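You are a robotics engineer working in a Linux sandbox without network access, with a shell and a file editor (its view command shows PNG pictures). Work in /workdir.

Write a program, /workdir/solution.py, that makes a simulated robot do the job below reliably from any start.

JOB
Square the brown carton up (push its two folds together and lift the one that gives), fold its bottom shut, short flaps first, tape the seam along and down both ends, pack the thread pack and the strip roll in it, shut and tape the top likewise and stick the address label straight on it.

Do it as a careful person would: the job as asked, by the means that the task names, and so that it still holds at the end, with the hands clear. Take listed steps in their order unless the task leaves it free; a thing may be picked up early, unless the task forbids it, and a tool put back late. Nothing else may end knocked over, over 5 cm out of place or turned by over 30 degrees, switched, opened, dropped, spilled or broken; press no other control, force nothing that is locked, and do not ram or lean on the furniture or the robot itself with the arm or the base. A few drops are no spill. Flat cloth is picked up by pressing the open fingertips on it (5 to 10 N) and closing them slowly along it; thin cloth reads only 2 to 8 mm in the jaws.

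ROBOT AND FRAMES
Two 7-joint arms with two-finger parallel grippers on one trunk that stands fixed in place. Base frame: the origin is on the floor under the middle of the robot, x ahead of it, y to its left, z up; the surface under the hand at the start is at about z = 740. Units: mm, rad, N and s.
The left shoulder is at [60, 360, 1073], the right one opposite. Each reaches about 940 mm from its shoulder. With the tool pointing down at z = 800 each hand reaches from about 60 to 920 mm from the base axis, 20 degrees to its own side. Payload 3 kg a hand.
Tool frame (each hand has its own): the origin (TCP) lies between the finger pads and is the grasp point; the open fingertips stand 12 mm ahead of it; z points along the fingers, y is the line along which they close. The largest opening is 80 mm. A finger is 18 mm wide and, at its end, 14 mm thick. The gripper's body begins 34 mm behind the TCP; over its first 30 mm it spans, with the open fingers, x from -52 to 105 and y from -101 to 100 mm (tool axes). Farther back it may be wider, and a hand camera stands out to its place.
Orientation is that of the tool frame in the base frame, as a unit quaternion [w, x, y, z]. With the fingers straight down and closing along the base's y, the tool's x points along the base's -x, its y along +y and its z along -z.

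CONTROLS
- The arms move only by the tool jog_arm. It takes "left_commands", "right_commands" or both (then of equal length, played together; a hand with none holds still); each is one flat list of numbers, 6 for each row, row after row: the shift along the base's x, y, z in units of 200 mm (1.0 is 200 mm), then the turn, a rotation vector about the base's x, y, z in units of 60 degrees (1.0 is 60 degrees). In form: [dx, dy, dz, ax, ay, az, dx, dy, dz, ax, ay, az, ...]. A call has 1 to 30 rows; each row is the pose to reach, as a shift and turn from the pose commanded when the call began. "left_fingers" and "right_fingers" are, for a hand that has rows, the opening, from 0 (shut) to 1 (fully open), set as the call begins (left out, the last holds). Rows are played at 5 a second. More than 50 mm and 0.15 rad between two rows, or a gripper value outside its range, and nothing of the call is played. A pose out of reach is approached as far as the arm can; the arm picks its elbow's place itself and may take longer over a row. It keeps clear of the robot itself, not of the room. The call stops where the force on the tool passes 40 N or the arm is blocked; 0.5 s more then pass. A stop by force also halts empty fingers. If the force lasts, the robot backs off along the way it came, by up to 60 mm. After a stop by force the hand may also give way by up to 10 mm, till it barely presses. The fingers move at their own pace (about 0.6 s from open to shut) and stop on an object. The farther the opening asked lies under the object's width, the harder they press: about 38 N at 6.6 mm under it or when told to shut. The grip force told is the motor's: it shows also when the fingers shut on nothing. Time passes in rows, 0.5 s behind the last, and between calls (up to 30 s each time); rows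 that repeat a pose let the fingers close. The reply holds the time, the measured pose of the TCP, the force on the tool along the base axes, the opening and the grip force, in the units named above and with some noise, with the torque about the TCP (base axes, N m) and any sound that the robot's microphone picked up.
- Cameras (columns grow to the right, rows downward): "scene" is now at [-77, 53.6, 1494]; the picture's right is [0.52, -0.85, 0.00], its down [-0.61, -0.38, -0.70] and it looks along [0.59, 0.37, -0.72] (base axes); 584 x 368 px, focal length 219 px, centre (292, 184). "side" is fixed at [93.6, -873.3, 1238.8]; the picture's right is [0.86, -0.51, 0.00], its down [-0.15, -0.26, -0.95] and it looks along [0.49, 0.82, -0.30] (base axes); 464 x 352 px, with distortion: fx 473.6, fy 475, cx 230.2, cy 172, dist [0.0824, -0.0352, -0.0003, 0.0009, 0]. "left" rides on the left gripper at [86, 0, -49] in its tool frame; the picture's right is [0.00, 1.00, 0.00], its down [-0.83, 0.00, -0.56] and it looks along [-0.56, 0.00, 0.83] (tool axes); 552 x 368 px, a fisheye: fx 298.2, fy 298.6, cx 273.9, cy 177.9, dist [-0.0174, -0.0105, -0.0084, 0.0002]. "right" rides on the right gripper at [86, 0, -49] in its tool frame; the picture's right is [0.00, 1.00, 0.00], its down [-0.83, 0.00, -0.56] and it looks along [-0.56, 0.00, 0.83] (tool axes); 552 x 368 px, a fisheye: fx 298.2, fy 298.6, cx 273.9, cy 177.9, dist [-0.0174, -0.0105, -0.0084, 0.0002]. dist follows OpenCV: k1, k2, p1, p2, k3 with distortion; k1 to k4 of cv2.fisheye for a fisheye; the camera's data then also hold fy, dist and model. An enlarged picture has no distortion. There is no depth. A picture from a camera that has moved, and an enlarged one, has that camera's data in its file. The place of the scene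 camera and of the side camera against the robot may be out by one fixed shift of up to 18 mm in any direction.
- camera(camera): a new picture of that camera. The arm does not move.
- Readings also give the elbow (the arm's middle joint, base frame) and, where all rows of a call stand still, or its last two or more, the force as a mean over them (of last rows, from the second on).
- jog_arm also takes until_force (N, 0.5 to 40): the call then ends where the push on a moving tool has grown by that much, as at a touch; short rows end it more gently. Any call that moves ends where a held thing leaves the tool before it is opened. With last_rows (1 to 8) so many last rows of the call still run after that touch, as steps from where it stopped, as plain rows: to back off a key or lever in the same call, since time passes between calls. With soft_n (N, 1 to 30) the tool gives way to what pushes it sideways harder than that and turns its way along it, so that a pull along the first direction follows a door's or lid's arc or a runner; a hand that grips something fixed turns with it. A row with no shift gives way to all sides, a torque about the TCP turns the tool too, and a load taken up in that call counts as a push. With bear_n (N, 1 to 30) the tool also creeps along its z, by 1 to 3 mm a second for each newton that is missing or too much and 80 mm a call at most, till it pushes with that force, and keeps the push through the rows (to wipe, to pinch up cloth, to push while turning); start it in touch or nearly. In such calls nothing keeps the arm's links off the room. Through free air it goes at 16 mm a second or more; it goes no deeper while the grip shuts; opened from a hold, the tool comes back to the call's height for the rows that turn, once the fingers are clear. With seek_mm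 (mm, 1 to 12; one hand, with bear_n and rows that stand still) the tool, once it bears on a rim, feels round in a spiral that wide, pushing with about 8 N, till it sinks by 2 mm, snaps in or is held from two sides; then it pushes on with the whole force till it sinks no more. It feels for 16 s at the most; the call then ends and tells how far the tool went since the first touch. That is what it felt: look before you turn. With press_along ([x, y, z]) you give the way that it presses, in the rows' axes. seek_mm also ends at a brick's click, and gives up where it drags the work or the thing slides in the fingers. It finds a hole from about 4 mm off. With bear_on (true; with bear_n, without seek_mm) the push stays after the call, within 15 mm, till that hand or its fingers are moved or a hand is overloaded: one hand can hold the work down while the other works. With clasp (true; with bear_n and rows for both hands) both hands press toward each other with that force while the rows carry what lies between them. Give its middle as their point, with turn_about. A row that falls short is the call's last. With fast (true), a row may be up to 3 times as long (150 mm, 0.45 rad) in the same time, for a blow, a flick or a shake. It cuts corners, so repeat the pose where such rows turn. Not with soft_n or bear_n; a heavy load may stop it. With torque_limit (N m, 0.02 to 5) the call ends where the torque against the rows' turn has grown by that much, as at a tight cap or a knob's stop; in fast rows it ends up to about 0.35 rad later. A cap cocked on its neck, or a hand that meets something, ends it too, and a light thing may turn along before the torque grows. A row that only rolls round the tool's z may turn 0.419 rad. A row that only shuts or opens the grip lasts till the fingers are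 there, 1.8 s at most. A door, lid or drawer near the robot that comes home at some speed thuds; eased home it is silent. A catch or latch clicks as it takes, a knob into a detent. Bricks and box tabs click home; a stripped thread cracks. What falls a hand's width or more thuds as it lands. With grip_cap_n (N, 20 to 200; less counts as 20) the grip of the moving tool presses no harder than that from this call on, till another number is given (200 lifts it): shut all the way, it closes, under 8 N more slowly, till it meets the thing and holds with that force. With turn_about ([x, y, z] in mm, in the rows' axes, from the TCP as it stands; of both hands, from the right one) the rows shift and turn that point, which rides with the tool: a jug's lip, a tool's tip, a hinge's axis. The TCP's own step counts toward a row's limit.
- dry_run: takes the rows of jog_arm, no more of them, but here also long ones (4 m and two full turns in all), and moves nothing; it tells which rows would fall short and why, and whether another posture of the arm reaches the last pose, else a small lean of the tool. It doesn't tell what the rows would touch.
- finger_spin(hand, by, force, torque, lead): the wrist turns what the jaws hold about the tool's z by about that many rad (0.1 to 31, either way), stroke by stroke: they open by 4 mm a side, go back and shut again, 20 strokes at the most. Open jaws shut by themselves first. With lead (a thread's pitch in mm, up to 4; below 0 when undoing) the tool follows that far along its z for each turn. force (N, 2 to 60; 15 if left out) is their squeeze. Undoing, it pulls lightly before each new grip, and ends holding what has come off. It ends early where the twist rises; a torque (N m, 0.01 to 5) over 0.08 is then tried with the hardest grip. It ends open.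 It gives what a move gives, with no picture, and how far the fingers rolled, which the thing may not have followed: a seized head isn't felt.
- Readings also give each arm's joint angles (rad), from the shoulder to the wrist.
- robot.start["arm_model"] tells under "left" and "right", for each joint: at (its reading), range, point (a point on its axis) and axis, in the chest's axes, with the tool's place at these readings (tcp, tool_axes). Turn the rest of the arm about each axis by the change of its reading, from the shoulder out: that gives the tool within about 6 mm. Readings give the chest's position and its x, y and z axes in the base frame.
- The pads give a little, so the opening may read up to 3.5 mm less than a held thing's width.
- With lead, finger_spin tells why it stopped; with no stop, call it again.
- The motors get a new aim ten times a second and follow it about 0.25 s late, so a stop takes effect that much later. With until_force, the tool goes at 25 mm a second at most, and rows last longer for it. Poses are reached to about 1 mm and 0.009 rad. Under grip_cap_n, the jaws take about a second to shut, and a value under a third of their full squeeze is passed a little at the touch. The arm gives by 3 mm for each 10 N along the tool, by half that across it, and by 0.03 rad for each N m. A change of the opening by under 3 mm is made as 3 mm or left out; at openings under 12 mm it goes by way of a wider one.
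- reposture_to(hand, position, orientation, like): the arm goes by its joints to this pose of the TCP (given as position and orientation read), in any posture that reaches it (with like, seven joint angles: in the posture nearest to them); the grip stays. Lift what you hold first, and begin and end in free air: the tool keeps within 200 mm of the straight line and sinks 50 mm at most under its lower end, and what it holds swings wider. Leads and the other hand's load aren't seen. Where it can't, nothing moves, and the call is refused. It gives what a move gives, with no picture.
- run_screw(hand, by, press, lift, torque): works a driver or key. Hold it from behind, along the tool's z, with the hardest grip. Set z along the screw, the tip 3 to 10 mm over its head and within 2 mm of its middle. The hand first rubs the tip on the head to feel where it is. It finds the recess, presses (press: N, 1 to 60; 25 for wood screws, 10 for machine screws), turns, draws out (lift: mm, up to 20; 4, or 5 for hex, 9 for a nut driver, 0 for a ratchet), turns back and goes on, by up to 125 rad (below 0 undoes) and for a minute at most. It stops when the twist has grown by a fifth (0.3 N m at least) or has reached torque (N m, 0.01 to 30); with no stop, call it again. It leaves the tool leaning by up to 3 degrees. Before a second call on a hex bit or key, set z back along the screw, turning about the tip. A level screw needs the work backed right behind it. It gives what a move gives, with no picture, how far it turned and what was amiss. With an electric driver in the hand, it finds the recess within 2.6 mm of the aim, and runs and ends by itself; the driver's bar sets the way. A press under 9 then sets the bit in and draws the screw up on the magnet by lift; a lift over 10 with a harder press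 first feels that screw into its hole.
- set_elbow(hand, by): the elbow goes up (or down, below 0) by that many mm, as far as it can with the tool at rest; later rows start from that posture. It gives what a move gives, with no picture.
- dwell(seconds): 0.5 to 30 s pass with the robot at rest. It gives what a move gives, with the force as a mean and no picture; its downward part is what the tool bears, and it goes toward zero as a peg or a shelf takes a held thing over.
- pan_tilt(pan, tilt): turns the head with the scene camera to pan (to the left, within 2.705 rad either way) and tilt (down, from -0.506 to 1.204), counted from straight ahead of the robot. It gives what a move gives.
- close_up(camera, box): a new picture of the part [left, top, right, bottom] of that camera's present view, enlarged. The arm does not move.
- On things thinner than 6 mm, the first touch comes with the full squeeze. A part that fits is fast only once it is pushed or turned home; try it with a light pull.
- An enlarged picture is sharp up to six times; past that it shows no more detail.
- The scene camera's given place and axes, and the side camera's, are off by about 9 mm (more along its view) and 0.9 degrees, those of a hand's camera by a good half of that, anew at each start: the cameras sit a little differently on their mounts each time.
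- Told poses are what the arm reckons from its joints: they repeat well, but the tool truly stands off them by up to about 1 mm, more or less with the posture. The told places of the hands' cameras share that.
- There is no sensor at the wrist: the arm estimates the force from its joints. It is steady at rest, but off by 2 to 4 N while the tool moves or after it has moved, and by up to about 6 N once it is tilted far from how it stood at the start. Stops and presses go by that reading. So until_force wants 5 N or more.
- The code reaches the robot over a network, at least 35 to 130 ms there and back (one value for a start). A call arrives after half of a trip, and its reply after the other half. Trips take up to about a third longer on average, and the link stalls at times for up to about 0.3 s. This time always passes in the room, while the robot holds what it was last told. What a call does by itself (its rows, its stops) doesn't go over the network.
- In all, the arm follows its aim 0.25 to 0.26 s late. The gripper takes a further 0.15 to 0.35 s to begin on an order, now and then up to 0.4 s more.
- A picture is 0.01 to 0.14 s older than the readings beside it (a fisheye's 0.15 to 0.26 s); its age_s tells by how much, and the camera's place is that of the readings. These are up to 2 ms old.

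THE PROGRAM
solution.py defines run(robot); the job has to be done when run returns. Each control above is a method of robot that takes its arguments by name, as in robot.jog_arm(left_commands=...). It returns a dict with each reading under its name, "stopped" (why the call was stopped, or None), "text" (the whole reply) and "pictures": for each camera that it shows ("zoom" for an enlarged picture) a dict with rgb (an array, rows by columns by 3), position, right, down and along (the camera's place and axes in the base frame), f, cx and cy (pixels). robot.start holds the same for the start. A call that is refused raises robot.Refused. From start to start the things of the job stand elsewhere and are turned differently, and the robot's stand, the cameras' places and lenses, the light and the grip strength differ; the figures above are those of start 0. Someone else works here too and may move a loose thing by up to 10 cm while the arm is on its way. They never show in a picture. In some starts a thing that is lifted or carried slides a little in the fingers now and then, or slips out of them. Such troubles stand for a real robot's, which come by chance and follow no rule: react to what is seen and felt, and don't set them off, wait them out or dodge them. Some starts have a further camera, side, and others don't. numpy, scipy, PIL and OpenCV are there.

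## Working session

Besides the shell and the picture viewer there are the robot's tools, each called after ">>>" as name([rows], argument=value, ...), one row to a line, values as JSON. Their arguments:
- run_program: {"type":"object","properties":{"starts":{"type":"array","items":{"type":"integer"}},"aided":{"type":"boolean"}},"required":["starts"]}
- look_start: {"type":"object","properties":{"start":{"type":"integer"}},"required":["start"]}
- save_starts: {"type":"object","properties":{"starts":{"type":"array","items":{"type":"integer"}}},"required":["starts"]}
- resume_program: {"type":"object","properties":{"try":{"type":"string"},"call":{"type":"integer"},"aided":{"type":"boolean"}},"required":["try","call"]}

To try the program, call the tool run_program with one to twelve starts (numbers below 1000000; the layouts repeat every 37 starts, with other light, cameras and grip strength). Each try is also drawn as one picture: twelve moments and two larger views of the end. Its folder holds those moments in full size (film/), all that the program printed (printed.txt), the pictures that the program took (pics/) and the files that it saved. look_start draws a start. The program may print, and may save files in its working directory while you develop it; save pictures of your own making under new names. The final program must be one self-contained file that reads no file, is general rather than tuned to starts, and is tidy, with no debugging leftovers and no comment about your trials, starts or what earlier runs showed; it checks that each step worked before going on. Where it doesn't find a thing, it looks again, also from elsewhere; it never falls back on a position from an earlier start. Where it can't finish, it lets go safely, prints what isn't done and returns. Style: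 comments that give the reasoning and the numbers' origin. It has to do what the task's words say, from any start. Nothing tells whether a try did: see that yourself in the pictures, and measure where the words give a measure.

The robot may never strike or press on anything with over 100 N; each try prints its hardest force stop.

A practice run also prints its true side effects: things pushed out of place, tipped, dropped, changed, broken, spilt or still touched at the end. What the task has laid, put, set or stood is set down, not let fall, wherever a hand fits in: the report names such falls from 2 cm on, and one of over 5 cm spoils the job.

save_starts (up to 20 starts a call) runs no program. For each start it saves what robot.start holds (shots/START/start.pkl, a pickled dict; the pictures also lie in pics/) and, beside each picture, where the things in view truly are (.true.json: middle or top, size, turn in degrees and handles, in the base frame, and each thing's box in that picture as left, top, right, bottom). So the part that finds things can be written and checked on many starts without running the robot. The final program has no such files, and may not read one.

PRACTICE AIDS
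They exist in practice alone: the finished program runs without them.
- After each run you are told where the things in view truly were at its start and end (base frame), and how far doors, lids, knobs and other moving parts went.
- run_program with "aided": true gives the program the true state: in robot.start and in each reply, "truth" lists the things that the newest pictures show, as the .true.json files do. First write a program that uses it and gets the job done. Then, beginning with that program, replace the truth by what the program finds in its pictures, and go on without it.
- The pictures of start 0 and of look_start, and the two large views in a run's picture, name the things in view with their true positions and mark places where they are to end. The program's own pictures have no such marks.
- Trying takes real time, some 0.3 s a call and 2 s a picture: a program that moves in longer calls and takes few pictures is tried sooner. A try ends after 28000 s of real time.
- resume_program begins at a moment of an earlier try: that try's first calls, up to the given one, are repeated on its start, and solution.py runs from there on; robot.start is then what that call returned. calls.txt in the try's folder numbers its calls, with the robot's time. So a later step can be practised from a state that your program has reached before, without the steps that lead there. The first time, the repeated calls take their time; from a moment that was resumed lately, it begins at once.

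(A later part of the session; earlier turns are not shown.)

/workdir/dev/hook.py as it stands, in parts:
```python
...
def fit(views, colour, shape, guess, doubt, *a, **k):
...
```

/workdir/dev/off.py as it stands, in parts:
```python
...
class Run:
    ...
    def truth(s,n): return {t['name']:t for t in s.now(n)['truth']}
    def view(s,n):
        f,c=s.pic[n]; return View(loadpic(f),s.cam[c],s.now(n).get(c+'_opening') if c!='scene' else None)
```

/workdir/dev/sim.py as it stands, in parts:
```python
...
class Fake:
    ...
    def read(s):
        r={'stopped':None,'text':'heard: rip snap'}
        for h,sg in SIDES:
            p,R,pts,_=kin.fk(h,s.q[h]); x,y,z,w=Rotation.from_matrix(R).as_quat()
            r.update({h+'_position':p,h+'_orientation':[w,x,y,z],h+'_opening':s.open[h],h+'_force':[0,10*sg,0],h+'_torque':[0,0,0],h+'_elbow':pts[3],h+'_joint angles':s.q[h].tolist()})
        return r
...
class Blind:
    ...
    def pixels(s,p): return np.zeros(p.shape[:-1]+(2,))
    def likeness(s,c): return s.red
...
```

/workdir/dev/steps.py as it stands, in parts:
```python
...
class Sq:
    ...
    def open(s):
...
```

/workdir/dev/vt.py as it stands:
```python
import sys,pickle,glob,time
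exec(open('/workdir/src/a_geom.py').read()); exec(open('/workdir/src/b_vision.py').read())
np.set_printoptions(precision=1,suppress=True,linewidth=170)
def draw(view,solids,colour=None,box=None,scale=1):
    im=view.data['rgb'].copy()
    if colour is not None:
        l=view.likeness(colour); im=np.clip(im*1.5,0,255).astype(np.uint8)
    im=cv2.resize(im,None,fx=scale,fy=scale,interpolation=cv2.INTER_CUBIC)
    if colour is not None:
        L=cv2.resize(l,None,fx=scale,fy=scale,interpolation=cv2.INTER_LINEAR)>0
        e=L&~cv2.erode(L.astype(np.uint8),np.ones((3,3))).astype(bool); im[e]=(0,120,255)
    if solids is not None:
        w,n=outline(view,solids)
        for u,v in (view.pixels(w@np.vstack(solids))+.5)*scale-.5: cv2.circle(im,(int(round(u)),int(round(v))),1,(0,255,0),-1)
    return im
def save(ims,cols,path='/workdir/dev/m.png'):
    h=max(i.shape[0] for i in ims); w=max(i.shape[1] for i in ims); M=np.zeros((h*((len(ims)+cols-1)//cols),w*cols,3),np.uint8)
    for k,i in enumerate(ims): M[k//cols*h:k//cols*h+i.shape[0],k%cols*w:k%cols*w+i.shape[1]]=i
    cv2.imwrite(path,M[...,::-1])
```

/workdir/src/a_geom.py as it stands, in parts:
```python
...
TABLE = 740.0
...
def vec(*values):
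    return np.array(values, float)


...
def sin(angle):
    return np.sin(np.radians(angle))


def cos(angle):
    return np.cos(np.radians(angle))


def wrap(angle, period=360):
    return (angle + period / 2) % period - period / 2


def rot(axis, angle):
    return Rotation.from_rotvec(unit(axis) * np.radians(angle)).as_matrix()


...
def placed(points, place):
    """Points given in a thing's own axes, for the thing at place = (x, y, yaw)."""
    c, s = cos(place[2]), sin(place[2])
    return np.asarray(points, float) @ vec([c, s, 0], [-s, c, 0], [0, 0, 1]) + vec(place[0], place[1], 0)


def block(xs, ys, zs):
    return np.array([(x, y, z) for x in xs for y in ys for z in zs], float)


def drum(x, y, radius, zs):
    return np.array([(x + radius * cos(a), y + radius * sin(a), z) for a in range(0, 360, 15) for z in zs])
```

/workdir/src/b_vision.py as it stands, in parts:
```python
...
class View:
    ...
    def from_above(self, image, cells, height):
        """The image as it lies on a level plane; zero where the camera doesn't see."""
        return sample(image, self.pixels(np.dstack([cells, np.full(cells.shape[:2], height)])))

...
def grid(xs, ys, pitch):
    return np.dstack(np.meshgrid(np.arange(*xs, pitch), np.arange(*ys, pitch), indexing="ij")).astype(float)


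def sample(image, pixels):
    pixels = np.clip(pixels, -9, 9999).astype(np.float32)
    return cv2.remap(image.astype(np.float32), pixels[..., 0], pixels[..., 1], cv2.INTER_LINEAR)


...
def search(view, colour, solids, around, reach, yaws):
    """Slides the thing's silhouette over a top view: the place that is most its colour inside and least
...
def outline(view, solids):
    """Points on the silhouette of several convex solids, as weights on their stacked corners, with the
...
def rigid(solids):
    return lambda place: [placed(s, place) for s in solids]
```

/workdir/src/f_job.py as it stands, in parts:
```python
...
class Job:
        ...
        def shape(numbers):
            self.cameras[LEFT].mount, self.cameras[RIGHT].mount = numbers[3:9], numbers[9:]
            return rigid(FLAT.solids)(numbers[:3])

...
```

```bash
cd /workdir; sed -n 725,760p src/f_job.py; python3 dev/lg.py 080_start26 88 110; cat dev/lg.py dev/off.py dev/p.sh
```

```text
        def roll(*points, step=5):
            """Gives how far (x, z) the roller stays from the last point: 0 if it presses as asked."""
            arms.go(RIGHT, *(gun_pose(vec(x + shift, 0, top + up), lean, length, *push) for x, up, lean, *push in points),
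                    at=self.carton, step=step, turn=3, hold=1)
            (x, up, _, *push), (position, turn) = points[-1], arms.pose(RIGHT)
            lever = -turn @ vec(length, ROLLER[1], 0)
            # A weak grip is levered open: the handle then turns in it by the extra opening over the fingers' 18.
            give = max(arms.opening(RIGHT) - seated - 0.2, 0) / 18 * np.sign(np.cross(lever, sum(push, np.zeros(3)))[1])
            roller = position + rot(Y, np.degrees(give)) @ lever - placed(vec(x + shift, 0, top + up), self.carton)
            dbg(self, "roll", points[-1][:3], roller, "shift %.1f L %.1f" % (shift, length), arms.force(RIGHT), arms.now["right_torque"][1], arms.opening(RIGHT), arms.heard.count("rip"))
            if np.linalg.norm(arms.force(RIGHT)) > 18:
                raise Trouble("the tape gun is caught on the carton")
            return (rot(Z, -self.carton[2]) @ roller)[[0, 2]]

        def lean_on(point):
            nonlocal shift
            for _ in range(7):
                miss = roll(point, step=3)[0]
                shift += miss
                if abs(miss) < 1:
                    return
            raise Trouble("the roller doesn't find the carton's end")

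        arms.go(RIGHT, gun_pose(vec(end + 25, 0, top + 60), -15), at=self.carton)
        arms.go(RIGHT, gun_pose(vec(end + 19, 0, top - deep), -15), gun_pose(vec(end + 11, 0, top - deep), -20),
                at=self.carton, step=10, turn=4)
        lean_on((end, -deep, -22, 6 * far))
        shift += 0.5 * roll((end, -22, -22, 6 * far))[0]
        roll((end, -3, -22, 6 * far))
        # Round the edge without a push, and down well past the flaps' ends, which would catch the roller.
        roll((end + 2, 10, -22), (end - 2, 19, -20), (92, 18, -15), step=3)
        if abs(roll((89, 12, -15, 7 * on_top), (75, 12, -15, 7 * on_top), step=3)[0]) > 6:
            raise Trouble("the roller is caught at the carton's edge")
        arms.heard = ""
        self.stand_off(top)
        for x, lean, force in ((55, 5, 10), (10, 12, 10), (-40, 12, 10), (-70, 25, 9), (-90, 42, 6)):
88 rep L [604.2, 314.5, 980.2] F[-0.9, -0.2, 0.0] o80.0 
89 jog L [603.9, 314.5, 980.1] F[-0.9, 0.1, 0.6] o80.0 
92 rep L [631.6, 300.8, 978.6] F[-0.1, -1.0, 0.2] o80.0 
93 jog L [631.5, 300.6, 843.1] F[0.2, -0.4, 2.4] o55.0 
96 jog L [632.1, 301.0, 827.6] F[-2.4, -1.0, 2.6] o54.9 stopped in row 4 (left hand): the force on the tool changed 
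97 jog L [631.1, 301.0, 859.3] F[-0.4, -1.6, -0.7] o55.0 
98 rep L [602.4, 315.7, 979.6] F[0.1, -0.8, -1.0] o55.0 
99 jog L [602.5, 315.6, 979.6] F[0.0, -0.8, -1.0] o80.0 
102 rep L [631.1, 300.9, 977.9] F[-1.6, 0.4, 0.1] o80.0 
103 jog L [631.1, 301.0, 843.1] F[0.0, -0.9, -0.2] o55.0 
106 jog L [631.2, 300.3, 828.0] F[-0.6, -0.6, 2.1] o55.0 stopped in row 3 (left hand): the force on the tool changed 
107 jog L [631.2, 301.2, 859.7] F[-0.2, -0.7, -0.1] o55.0 
108 rep L [602.3, 315.5, 979.7] F[-0.2, -0.3, -1.3] o55.0 
109 jog L [602.5, 315.6, 979.8] F[-0.2, -0.5, -1.2] o80.0 
import sys,json,glob
L=[json.loads(l) for l in open(glob.glob(f'/workdir/runs/{sys.argv[1]}*')[0]+'/log.jsonl')]
for l in L:
    r=l['r']
    if int(sys.argv[2])<=l['n']<=int(sys.argv[3]) and l['name'] not in('camera','dwell'):
        print(l['n'],l['name'][:3],*[ '%s %s F%s o%s'%(h[0].upper(),r[h+'_position'],r[h+'_force'],r[h+'_opening']) for h in('left','right') if h+'_commands' in l['args'] or l['args'].get('hand')==h],(r['stopped'] or '')[:60])
import glob,json,os
exec(open('/workdir/dev/vt.py').read())
for f in('c_things','d_arms','e_plan'): exec(open(f'/workdir/src/{f}.py').read())
def loadpic(f):
    p=json.load(open(f+'.json')); p['rgb']=cv2.imread(f+'.png')[...,::-1].copy(); return p
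class Run:
    def __init__(s,r):
        s.dir=glob.glob(f'/workdir/runs/{r}*')[0]; s.L=[json.loads(l) for l in open(s.dir+'/log.jsonl')]
        pics=sorted(f[:-4] for f in glob.glob(s.dir+'/pics/*.png') if not os.path.basename(f).startswith('000'))
        cams=[l for l in s.L if l['name']=='camera']; s.pic={l['n']:(f,l['args']['camera']) for l,f in zip(cams,pics[-len(cams):])}
        s.cam={c:Camera() for c in('scene','left','right')}
        st=sorted(glob.glob(s.dir+'/state_*.pkl') or glob.glob('/workdir/runs/07[79]_'+s.dir.split('_')[-1]+'/state_*.pkl'),key=lambda f:int(f.split('_')[-1][:-4]))[-1]
        for c,(t,m) in pickle.load(open(st,'rb'))[1]['cams'].items(): s.cam[c].tint,s.cam[c].mount=t,m
    def now(s,n):
        d={}
        for l in s.L:
            if l['n']<=n: d.update(l['r'])
        return d
    def truth(s,n): return {t['name']:t for t in s.now(n)['truth']}
    def view(s,n):
        f,c=s.pic[n]; return View(loadpic(f),s.cam[c],s.now(n).get(c+'_opening') if c!='scene' else None)
cd /workdir; for R in $(ls -d runs/* | grep "$(ls runs | tail -1 | cut -c1-4)"); do echo "== $R"; grep -v "^ *$\|^  *\^\|^  *~" $R/printed.txt | grep -E "${1:-.}" | cut -c1-${2:-230}; done
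```

```bash
cd /workdir; python3 - <<'E'
exec(open('dev/off.py').read())
R=Run('080_start26')
for n in (91,95): print(n,R.pic[n])
for k,t in R.truth(95).items(): print(k,{a:b for a,b in t.items() if a in('centre','top','size','yaw','tilt')})
for l in R.L:
    if l['n'] in (96,106): print(l['r']['text']); print(l['args'])
im=np.hstack([cv2.imread(R.pic[n][0]+'.png') for n in (91,95)]); cv2.imwrite('/tmp/a.png',cv2.resize(im,None,fx=1.5,fy=1.5))
E
```

```text
91 ('/workdir/runs/080_start26/pics/109_left', 'left')
95 ('/workdir/runs/080_start26/pics/114_left', 'left')
brown carton {'centre': [549.0, 40.0, 742.0], 'size': [200.0, 91.0, 4.0], 'yaw': -151.0, 'tilt': 0}
thread pack {'centre': [636.0, 314.0, 765.0], 'size': [105.0, 38.0, 50.0], 'yaw': 63.0, 'tilt': 0}
brown carton inside {'top': [530.0, 75.0, 813.0], 'size': [188.0, 128.0], 'yaw': -151.0}
strip roll {'centre': [412.0, 242.0, 765.0], 'size': [54.0, 54.0, 51.0], 'yaw': -154.0, 'tilt': 0}
address label {'centre': [726.0, 273.0, 815.0], 'size': [76.0, 114.0, 0.0], 'yaw': -117.0, 'tilt': 0}
label feeder {'centre': [749.0, 261.0, 777.0], 'size': [120.0, 118.0, 75.0], 'yaw': -117.0, 'tilt': 0}
brown carton left bottom flap {'centre': [538.0, 122.0, 748.0]}
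brown carton front bottom flap {'centre': [510.0, 111.0, 742.0]}
brown carton left wall {'centre': [576.0, 55.0, 748.0]}
brown carton left top flap {'centre': [613.0, -13.0, 748.0]}
brown carton front top flap {'centre': [588.0, -31.0, 742.0]}
brown carton back bottom flap {'centre': [388.0, 44.0, 751.0]}
brown carton right bottom flap {'centre': [363.0, 26.0, 744.0]}
brown carton back wall {'centre': [427.0, -27.0, 751.0]}
brown carton right top flap {'centre': [438.0, -110.0, 744.0]}
brown carton right wall {'centre': [400.0, -42.0, 744.0]}
clock: 115.7
left_position: [632.1, 301.0, 827.6]
left_orientation: [0.003, -0.519, 0.855, -0.003]
left_force: [-2.4, -1.0, 2.6]
left_torque: [0.14, -0.22, 0.13]
left_opening: 54.9
left_grip_force: 0.0
left_joint angles: [0.286, 0.471, -0.176, 2.128, 0.157, 0.546, 1.086]
left_elbow: [270.9, 312.8, 1318.0]
right_position: [399.9, -359.9, 1080.1]
right_orientation: [0.0, -0.001, 1.0, -0.002]
right_force: [1.1, 0.6, -0.2]
right_torque: [-0.14, 0.06, -0.06]
right_opening: 80.0
right_grip_force: 0.2
right_joint angles: [0.0, -0.67, 0.002, 2.67, -0.002, 1.141, 0.002]
right_elbow: [-70.9, -360.1, 1371.9]
left joints allow a turn about the tool's z of: [5.411, -1.571]
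chest position: [-0.2, 0.0, 1072.8]
chest axes: [[1.0, 0.0, 0.0001], [0.0, 1.0, 0.0], [-0.0001, 0.0, 1.0]]
head pan, tilt: [0.002, 0.852]
stopped in row 4 (left hand): the force on the tool changed by as much as was asked; the commanded pose now lies on the row's line, as far along as the tool got
{'until_force': 10, 'left_commands': [0.0, 0.0, -0.03928571428571445, 0.0, 0.0, 0.0, 0.0, 0.0, -0.07857142857142833, 0.0, 0.0, 0.0, 0.0, 0.0, -0.11785714285714277, 0.0, 0.0, 0.0, 0.0, 0.0, -0.15714285714285722, 0.0, 0.0, 0.0, 0.0, 0.0, -0.19642857142857167, 0.0, 0.0, 0.0, 0.0, 0.0, -0.23571428571428554, 0.0, 0.0, 0.0, 0.0, 0.0, -0.275, 0.0, 0.0, 0.0]}
clock: 128.6
left_position: [631.2, 300.3, 828.0]
left_orientation: [0.0, -0.521, 0.854, -0.001]
left_force: [-0.6, -0.6, 2.1]
left_torque: [-0.02, -0.1, 0.06]
left_opening: 55.0
left_grip_force: 0.0
left_joint angles: [0.267, 0.469, -0.157, 2.126, 0.14, 0.555, 1.103]
left_elbow: [271.1, 316.1, 1318.0]
right_position: [399.9, -359.9, 1080.0]
right_orientation: [0.0, 0.0, 1.0, -0.002]
right_force: [-1.1, -0.2, -1.0]
right_torque: [-0.05, -0.15, 0.02]
right_opening: 80.0
right_grip_force: 0.1
right_joint angles: [0.0, -0.67, 0.002, 2.67, -0.002, 1.141, 0.002]
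right_elbow: [-70.9, -360.1, 1371.9]
left joints allow a turn about the tool's z of: [5.411, -1.571]
chest position: [-0.1, 0.0, 1072.8]
chest axes: [[1.0, 0.0, 0.0], [0.0, 1.0, 0.0], [0.0, 0.0, 1.0]]
head pan, tilt: [0.002, 0.852]
stopped in row 3 (left hand): the force on the tool changed by as much as was asked; the commanded pose now lies on the row's line, as far along as the tool got
{'until_force': 10, 'left_commands': [0.0, 0.0, -0.03928571428571445, 0.0, 0.0, 0.0, 0.0, 0.0, -0.07857142857142833, 0.0, 0.0, 0.0, 0.0, 0.0, -0.11785714285714277, 0.0, 0.0, 0.0, 0.0, 0.0, -0.15714285714285722, 0.0, 0.0, 0.0, 0.0, 0.0, -0.19642857142857167, 0.0, 0.0, 0.0, 0.0, 0.0, -0.23571428571428554, 0.0, 0.0, 0.0, 0.0, 0.0, -0.275, 0.0, 0.0, 0.0]}
```

View /tmp/a.png

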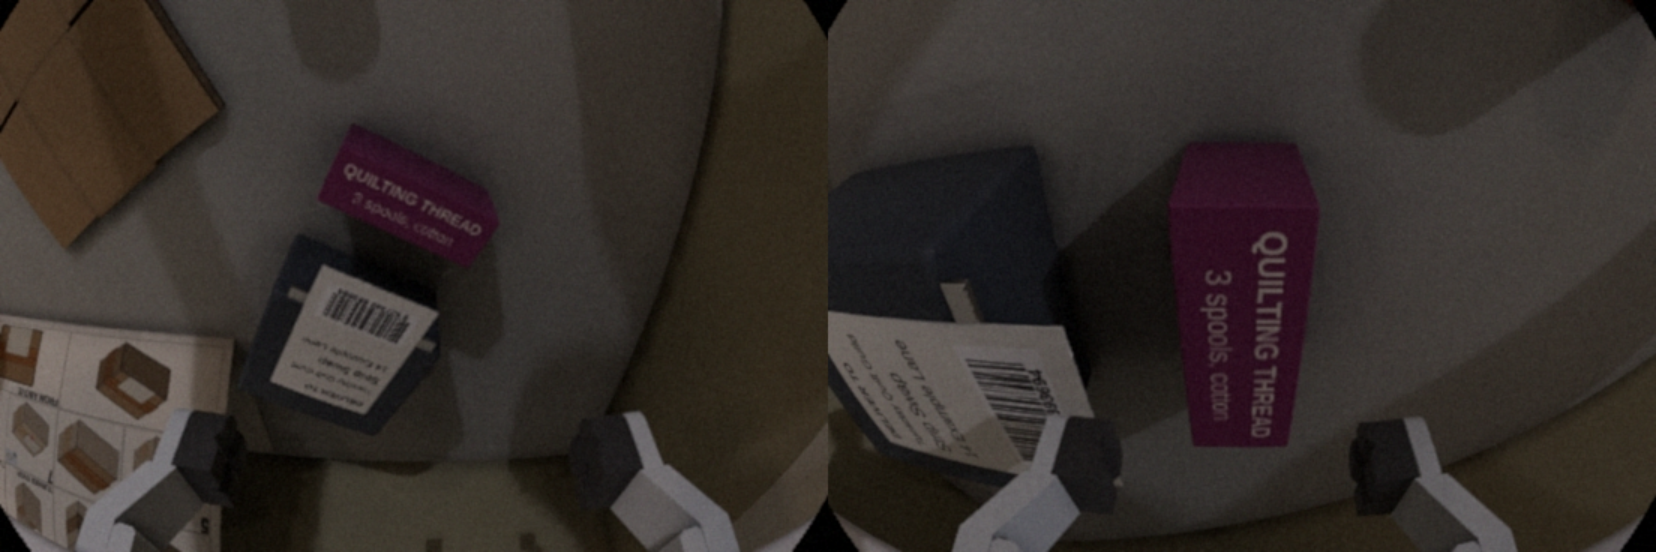

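```bash
cd /workdir; cat > /tmp/g1.py <<'E'
exec(open('dev/off.py').read())
np.set_printoptions(precision=1,suppress=True,linewidth=200)
def gun(v): return (v.red - v.blue - 0.78) / 0.1, (v.blue + 1.0) / 0.1
SH=[block((-114,17),(-11,11),(-13,13)),drum(69,26,57,(-25,25))]
def lying(roll,pitch,h):
    t=rot(Y,-pitch)@rot(X,roll); return [s@t.T+(TABLE+h)*Z for s in SH]
LIES={'usual':lying(0,0,30),'flip':lying(180,4,25),'A':lying(90,8,27),'B':lying(-90,23,54)}
T=[('079_start32',242,'usual'),('080_start14',425,'flip'),('080_start14',434,'flip'),('080_start14',448,'flip'),('079_start26',310,'B'),('079_start26',329,'B'),('080_start13',493,'B'),('080_start13',502,'B'),('080_start13',516,'B'),('080_start26',190,'B'),('080_start26',199,'B'),('080_start26',213,'B'),('079_start32',267,'A'),('079_start32',290,'A')]
if __name__=='__main__':
  ims=[]
  for r,n,name in T:
    R=Run(r); v=R.view(n); t=R.truth(n)['red tape gun']; g=vec(*t['centre'][:2],0); out=[]
    for k,S in LIES.items():
        p,m=search(v,gun,S,g,130,range(-125,235,5)); p,m=search(v,gun,S,p,20,range(-125,235,5))
        p,s=fit([v],gun,rigid(S),p,(20,20,10),(10,6,4,4)); out.append((s,k,m,p))
    print(r,n,name,t['centre'],t['yaw'],t['tilt'],t['handles'][0],' | '.join('%s m%.2f s%.2f'%(k,m,s) for s,k,m,p in out),max(out)[3])
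    S=rigid(LIES[max(out)[1]])(max(out)[3]); w,_=outline(v,S); im=np.clip(v.data['rgb']*1.6,0,255).astype(np.uint8)
    for u,vv in v.pixels(w@np.vstack(S)):
        if 0<=u<551 and 0<=vv<367: cv2.circle(im,(int(u),int(vv)),1,(0,255,0))
    ims.append(im[...,::-1])
  ims+=[0*ims[0]]*(16-len(ims)); cv2.imwrite('/tmp/a.png',cv2.resize(np.vstack([np.hstack(ims[i:i+4]) for i in range(0,16,4)]),None,fx=.85,fy=.85))
E
python3 /tmp/g1.py
```

```text
079_start32 242 usual [794.0, -326.0, 769.0] 12.0 0 [707.0, -362.0, 769.0] usual m0.74 s0.44 | flip m0.69 s0.38 | A m0.62 s0.32 | B m0.64 s0.26 [ 768.  -353.     9.2]
080_start14 425 flip [532.0, -332.0, 767.0] -166.0 176 [627.0, -325.0, 761.0] usual m0.26 s0.16 | flip m0.28 s0.14 | A m0.28 s0.10 | B m0.28 s0.18 [ 498.3 -306.2  192.1]
080_start14 434 flip [532.0, -332.0, 767.0] -166.0 176 [627.0, -325.0, 761.0] usual m0.26 s0.20 | flip m0.32 s0.20 | A m0.32 s0.18 | B m0.33 s0.16 [ 583.8 -345.2  193.1]
080_start14 448 flip [532.0, -332.0, 767.0] -166.0 176 [627.0, -325.0, 761.0] usual m0.21 s0.36 | flip m0.31 s0.29 | A m0.31 s0.19 | B m0.32 s0.20 [ 441.7 -324.8  195.1]
079_start26 310 B [658.0, -201.0, 789.0] 177.0 90 [751.0, -207.0, 772.0] usual m0.50 s0.22 | flip m0.50 s0.22 | A m0.65 s0.44 | B m0.66 s0.48 [ 674.8 -202.3  174.4]
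079_start26 329 B [658.0, -201.0, 789.0] 177.0 90 [751.0, -207.0, 772.0] usual m0.53 s0.26 | flip m0.50 s0.22 | A m0.62 s0.38 | B m0.63 s0.41 [ 677.3 -197.9  174. ]
080_start13 493 B [487.0, -331.0, 789.0] -134.0 90 [551.0, -263.0, 772.0] usual m0.42 s0.23 | flip m0.46 s0.26 | A m0.56 s0.38 | B m0.59 s0.52 [ 502.3 -305.8  226. ]
080_start13 502 B [487.0, -331.0, 789.0] -134.0 90 [551.0, -263.0, 772.0] usual m0.46 s0.33 | flip m0.42 s0.22 | A m0.48 s0.35 | B m0.51 s0.42 [ 504.4 -304.9  225.1]
080_start13 516 B [487.0, -331.0, 789.0] -134.0 90 [551.0, -263.0, 772.0] usual m0.46 s0.23 | flip m0.44 s0.39 | A m0.52 s0.36 | B m0.53 s0.44 [ 503.8 -305.6  225.3]
080_start26 190 B [501.0, -285.0, 789.0] -112.0 90 [536.0, -199.0, 772.0] usual m0.41 s0.37 | flip m0.39 s0.33 | A m0.43 s0.29 | B m0.43 s0.42 [ 504.2 -242.2 -113. ]
080_start26 199 B [501.0, -285.0, 789.0] -112.0 90 [536.0, -199.0, 772.0] usual m0.48 s0.28 | flip m0.46 s0.27 | A m0.52 s0.35 | B m0.56 s0.43 [ 505.  -242.3 -113.7]
080_start26 213 B [501.0, -285.0, 789.0] -112.0 90 [536.0, -199.0, 772.0] usual m0.48 s0.36 | flip m0.50 s0.40 | A m0.50 s0.39 | B m0.52 s0.43 [ 505.9 -238.2 -113.4]
079_start32 267 A [779.0, -371.0, 786.0] 27.0 90 [698.0, -412.0, 758.0] usual m0.46 s0.17 | flip m0.57 s0.25 | A m0.66 s0.57 | B m0.65 s0.37 [ 747.5 -383.9   28.7]
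079_start32 290 A [779.0, -371.0, 786.0] 27.0 90 [698.0, -412.0, 758.0] usual m0.44 s0.15 | flip m0.54 s0.27 | A m0.66 s0.44 | B m0.66 s0.46 [ 741.9 -387.2   26.9]
```

View /tmp/a.png

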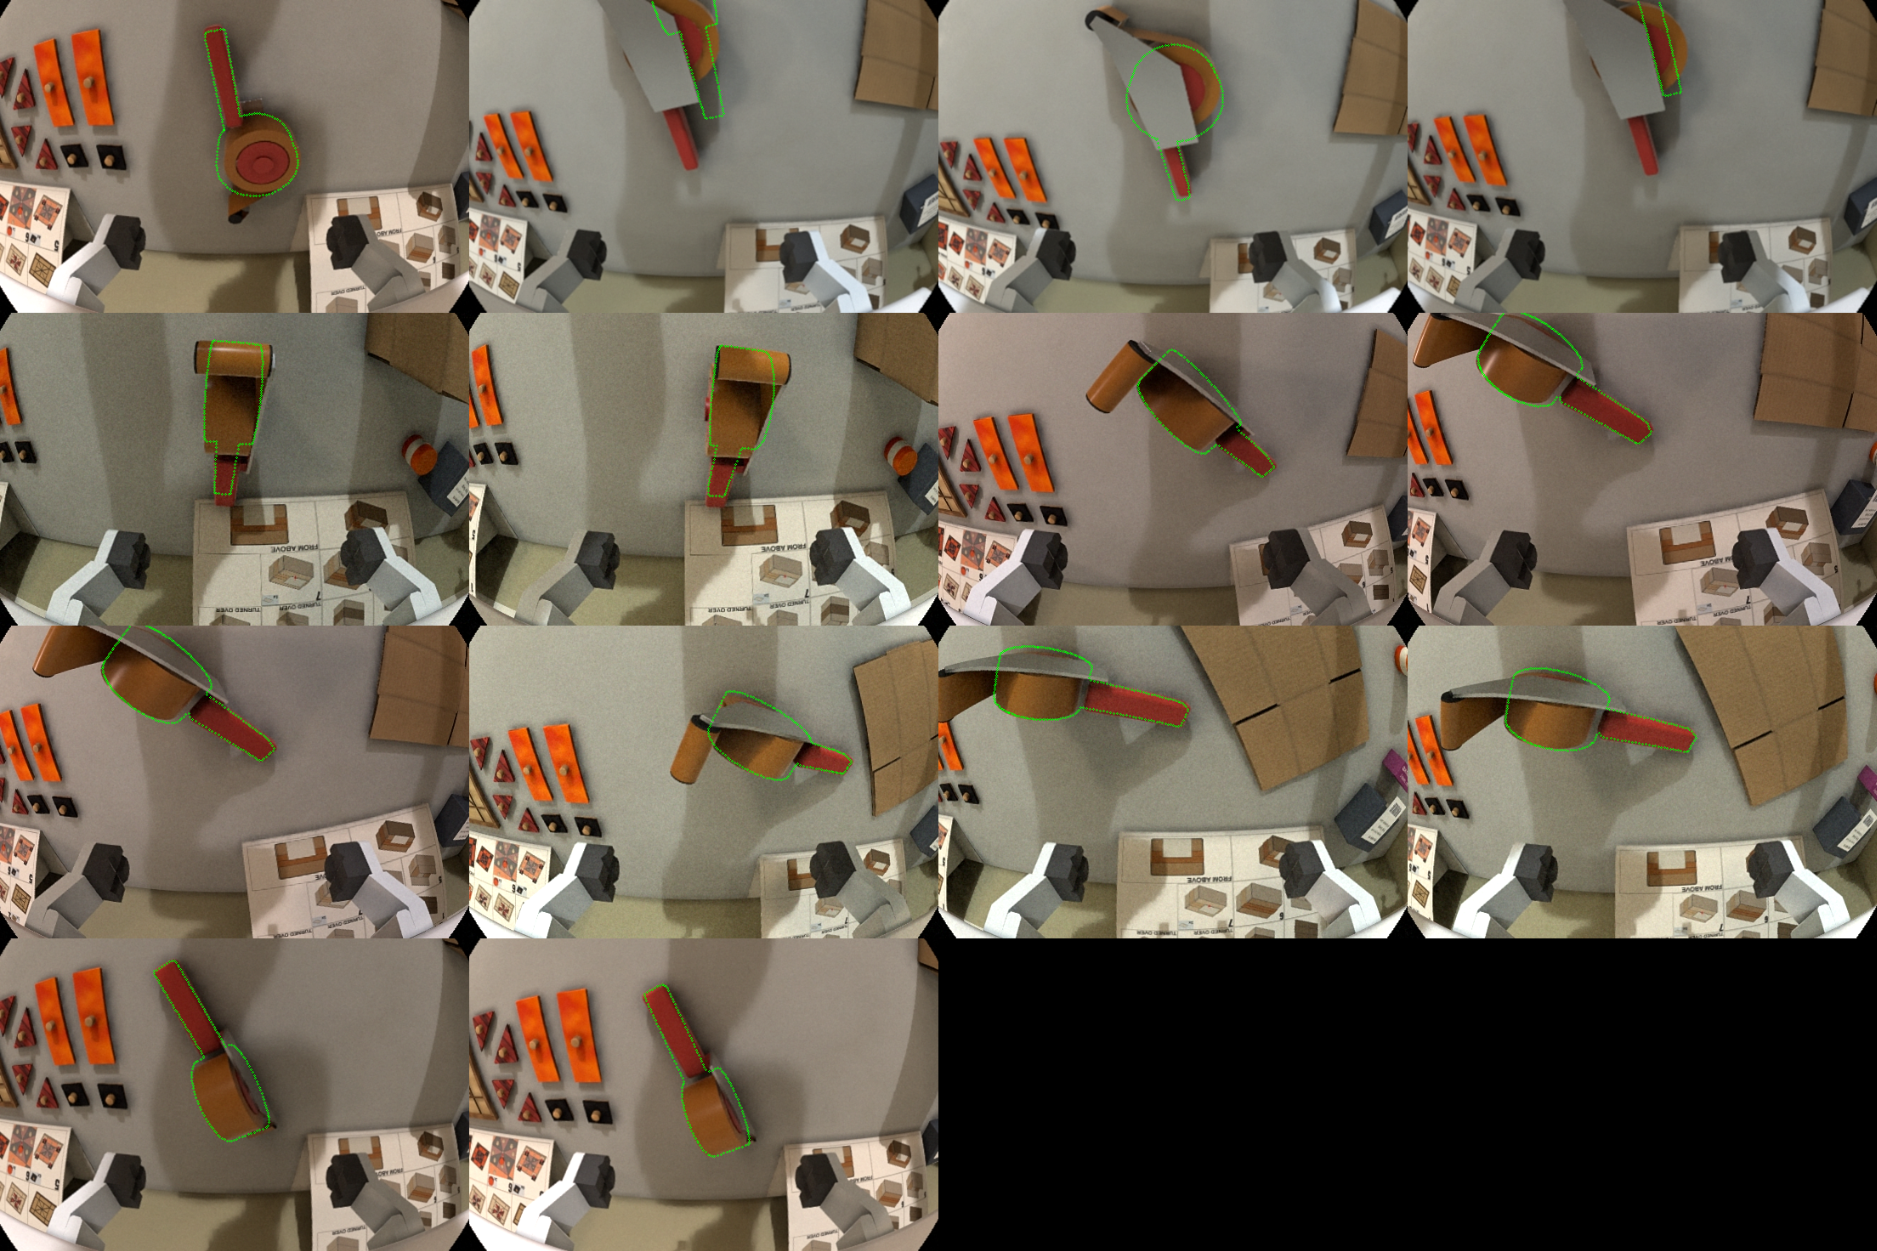

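```bash
cd /workdir; cat > /tmp/g2.py <<'E'
import sys; sys.path.insert(0,'/tmp')
__name__='x'; exec(open('/tmp/g1.py').read())
def plane(r,n,origin,turn,zz):
    R=Run(r); v=R.view(n)
    g=grid((-130,220),(-90,110),0.5); P=np.dstack([g,np.full(g.shape[:2],zz)])@turn.T+origin
    im=np.clip(sample(v.data['rgb']*1.5,v.pixels(P)),0,255).astype(np.uint8).transpose(1,0,2)[::-1,:,::-1].copy()
    for x in range(-100,220,50): cv2.line(im,((x+130)*2,0),((x+130)*2,400),(0,255,0),1); cv2.putText(im,str(x),((x+130)*2,12),0,.4,(0,0,0))
    for y in range(-50,110,50): cv2.line(im,(0,400-(y+90)*2),(700,400-(y+90)*2),(0,255,0),1); cv2.putText(im,str(y),(0,400-(y+90)*2),0,.4,(0,0,0))
    return im
def frame(h,yaw,roll,pitch):
    t=rot(Z,yaw)@rot(Y,-pitch)@rot(X,roll); return vec(*h)+56*t[:,0],t
ims=[plane('080_start14',434,*frame((627,-325,761),-166,180,4),-29),plane('080_start14',434,*frame((627,-325,761),-166,180,4),0),
 plane('079_start32',242,*frame((707,-362,769),12,0,0),25),plane('079_start32',242,*frame((707,-362,769),12,0,0),-26),
 plane('080_start26',190,*frame((536,-199,772),-112,-90,23),-27),plane('080_start13',493,*frame((551,-263,772),-134,-90,23),25)]
cv2.imwrite('/tmp/a.png',np.vstack([np.hstack(ims[i:i+2]) for i in (0,2,4)]))
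E
python3 /tmp/g2.py
```

```text
(no output)
```

View /tmp/a.png

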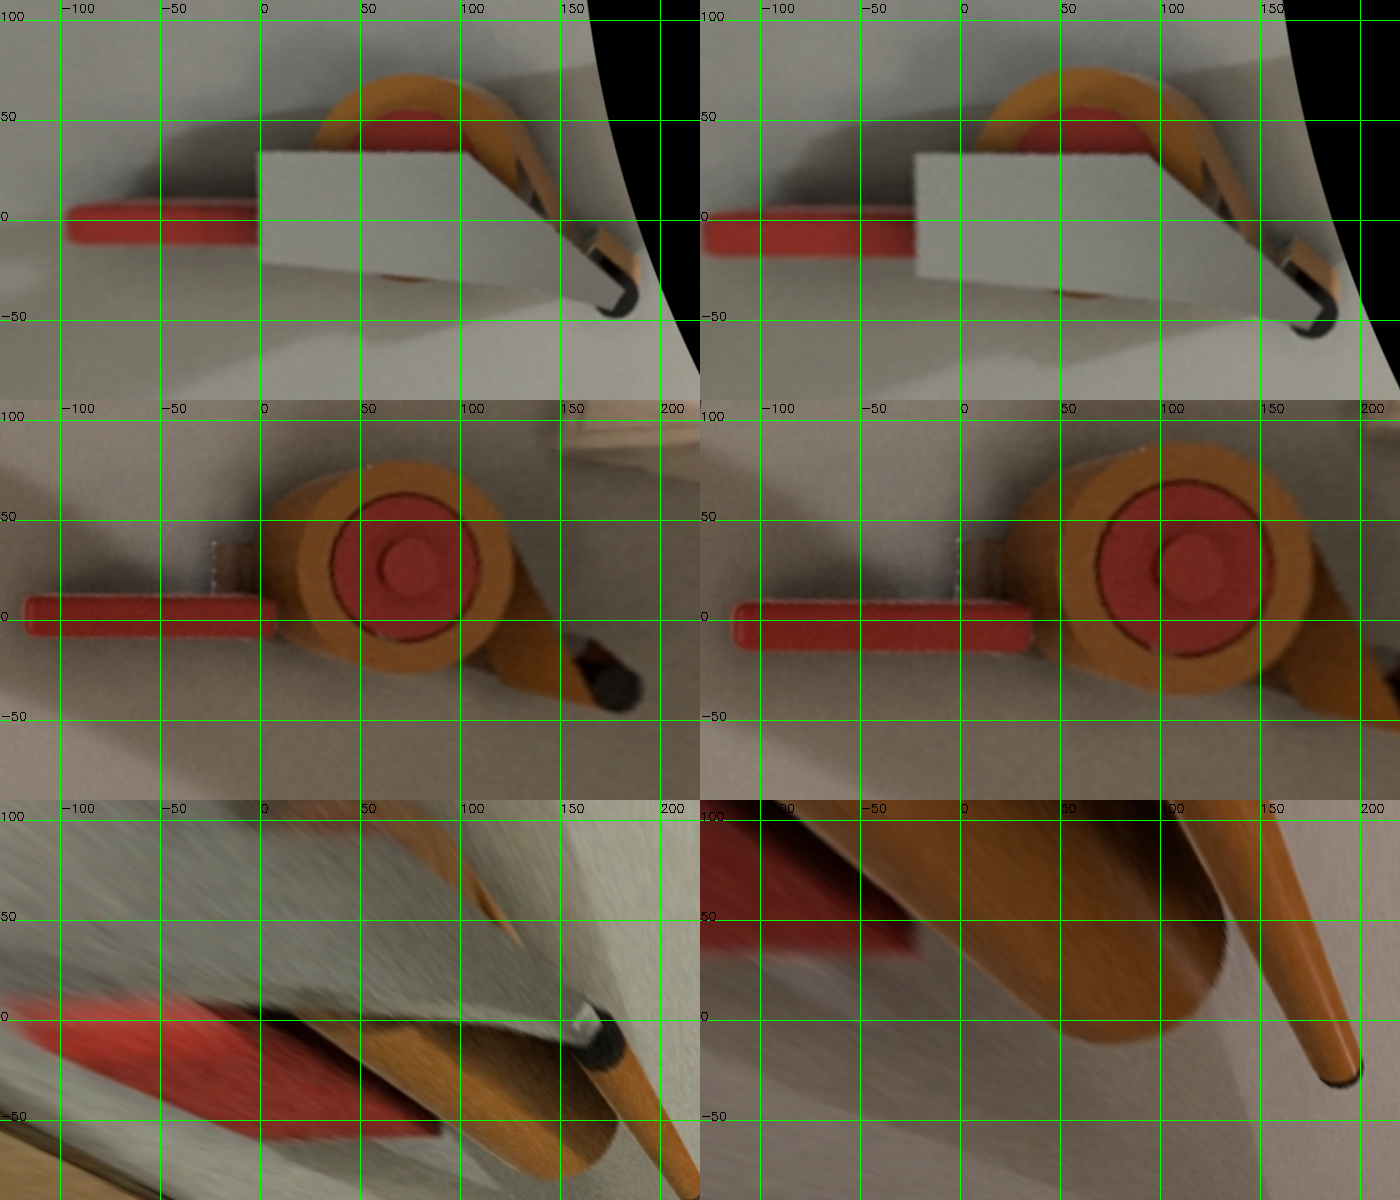

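```bash
cd /workdir; cat > /tmp/g1.py <<'E'
exec(open('dev/off.py').read())
np.set_printoptions(precision=1,suppress=True,linewidth=200)
def search(view, colour, solids, around, reach, yaws, screen=None):
    pitch = 3
    height = np.mean([s[:, 2].mean() for s in solids])
    half = int(2 * np.abs(np.vstack(solids)[:, :2]).max() / pitch) + 12
    pad = reach + half * pitch
    cells = grid(*[(c - p, c + p) for c, p in zip(around[:2], np.broadcast_to(pad, 2))], pitch)
    top = view.from_above(view.likeness(colour), cells, height)
    eye, best = view.position, (None, -np.inf)
    for yaw in yaws:
        inside = np.zeros((2 * half + 1,) * 2, np.uint8)
        def paint(solid,value):
            rays = placed(solid, (*around[:2], yaw)) - eye
            flat = (eye + rays * (height - eye[2]) / rays[:, 2:])[:, :2] - around[:2]
            cv2.fillConvexPoly(inside, cv2.convexHull(np.rint(flat[:, ::-1] / pitch + half).astype(np.int32)), value)
        for solid in solids: paint(solid,1)
        if screen is not None:
            a,b,c=placed(screen[:3],(*around[:2], yaw))
            if np.cross(b-a,c-a)@(eye-a)>0: paint(screen,0)
        rim = cv2.dilate(inside, np.ones((9, 9))) - inside
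        marks = cv2.matchTemplate(top, np.float32(inside / inside.sum() - rim / rim.sum()) / 2, cv2.TM_CCORR)
        i, j = np.unravel_index(marks.argmax(), marks.shape)
        if marks[i, j] > best[1]:
            best = vec(*cells[i + half, j + half], yaw), marks[i, j]
    return best
def gun(v): return (v.red - v.blue - 0.72) / 0.1, (v.blue + 1.0) / 0.1
SH=[block((-114,17),(-11,11),(-13,13)),drum(73,25,53,(-24,24)),np.array([(x,y,z) for x,y in((118,50),(168,-45),(189,-37)) for z in(-24,24)])]
PL=vec((0,34,-27),(105,34,-27),(180,-40,-27),(0,-21,-27))
def lying(roll,pitch,h):
    t=rot(Y,-pitch)@rot(X,roll); return [s@t.T+(TABLE+h)*Z for s in SH],PL@t.T+(TABLE+h)*Z
LIES={'usual':lying(0,0,30),'flip':lying(180,4,25),'A':lying(90,8,27),'B':lying(-90,23,54)}
T=[('079_start32',242,'usual'),('080_start14',425,'flip'),('080_start14',434,'flip'),('080_start14',448,'flip'),('079_start26',310,'B'),('079_start26',329,'B'),('080_start13',493,'B'),('080_start13',502,'B'),('080_start13',516,'B'),('080_start26',190,'B'),('080_start26',199,'B'),('080_start26',213,'B'),('079_start32',267,'A'),('079_start32',290,'A')]
if __name__=='__main__':
  ims=[]; import time
  for r,n,name in T:
    R=Run(r); v=R.view(n); t=R.truth(n)['red tape gun']; g=vec(*t['centre'][:2],0); out=[]; t0=time.time()
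    for k,(S,P) in LIES.items():
        p,m=search(v,gun,S,g,130,range(-125,235,10),P); p,m=search(v,gun,S,p,20,p[2]+np.arange(-10,11,2),P)
        out.append((m,k,p))
    p=max(out)[2]; tp=vec(*t['handles'][0][:2])+56*cos({'A':8,'B':23}.get(name,0))*vec(cos(t['yaw']),sin(t['yaw']))
    print(r,n,name,' | '.join('%s m%.2f'%(k,m) for m,k,p in out),max(out)[1],p[:2]-tp,wrap(p[2]-t['yaw']),'%.1fs'%(time.time()-t0))
    S=rigid(LIES[max(out)[1]][0])(p); w,_=outline(v,S); im=np.clip(v.data['rgb']*1.6,0,255).astype(np.uint8); im[v.likeness(gun)>0]//=2
    for u,vv in v.pixels(w@np.vstack(S)):
        if 0<=u<551 and 0<=vv<367: cv2.circle(im,(int(u),int(vv)),1,(0,255,0))
    ims.append(im[...,::-1])
  ims+=[0*ims[0]]*(16-len(ims)); cv2.imwrite('/tmp/a.png',cv2.resize(np.vstack([np.hstack(ims[i:i+4]) for i in range(0,16,4)]),None,fx=.7,fy=.7))
E
python3 /tmp/g1.py
```

```text
079_start32 242 usual usual m0.83 | flip m0.36 | A m0.55 | B m0.75 usual [-0.8  0.4] 1.0 0.6s
080_start14 425 flip usual m0.22 | flip m0.53 | A m0.27 | B m0.28 flip [ 4.3 -5.5] -1.0 0.6s
080_start14 434 flip usual m0.24 | flip m0.54 | A m0.29 | B m0.30 flip [ 4.3 -5.5] -3.0 0.7s
080_start14 448 flip usual m0.18 | flip m0.57 | A m0.28 | B m0.20 flip [ 4.3 -2.5] 1.0 0.7s
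079_start26 310 B usual m0.45 | flip m0.38 | A m0.54 | B m0.75 B [-8.5  0.3] -2.0 0.7s
079_start26 329 B usual m0.48 | flip m0.32 | A m0.58 | B m0.69 B [-14.5   3.3] -2.0 0.7s
080_start13 493 B usual m0.43 | flip m0.39 | A m0.58 | B m0.79 B [-16.2  -9.9] 1.0 0.8s
080_start13 502 B usual m0.43 | flip m0.38 | A m0.50 | B m0.60 B [-13.2  -6.9] 1.0 0.8s
080_start13 516 B usual m0.44 | flip m0.37 | A m0.52 | B m0.67 B [-13.2  -6.9] 1.0 0.8s
080_start26 190 B usual m0.41 | flip m0.37 | A m0.43 | B m0.70 B [-15.7  -8.2] -1.0 0.7s
080_start26 199 B usual m0.51 | flip m0.42 | A m0.60 | B m0.73 B [-9.7  6.8] -1.0 0.7s
080_start26 213 B usual m0.48 | flip m0.47 | A m0.53 | B m0.76 B [-12.7   3.8] -1.0 0.7s
079_start32 267 A usual m0.50 | flip m0.47 | A m0.78 | B m0.56 A [-4.4 -2.2] -2.0 0.7s
079_start32 290 A usual m0.49 | flip m0.45 | A m0.78 | B m0.58 A [-4.4 -2.2] -2.0 0.7s
```

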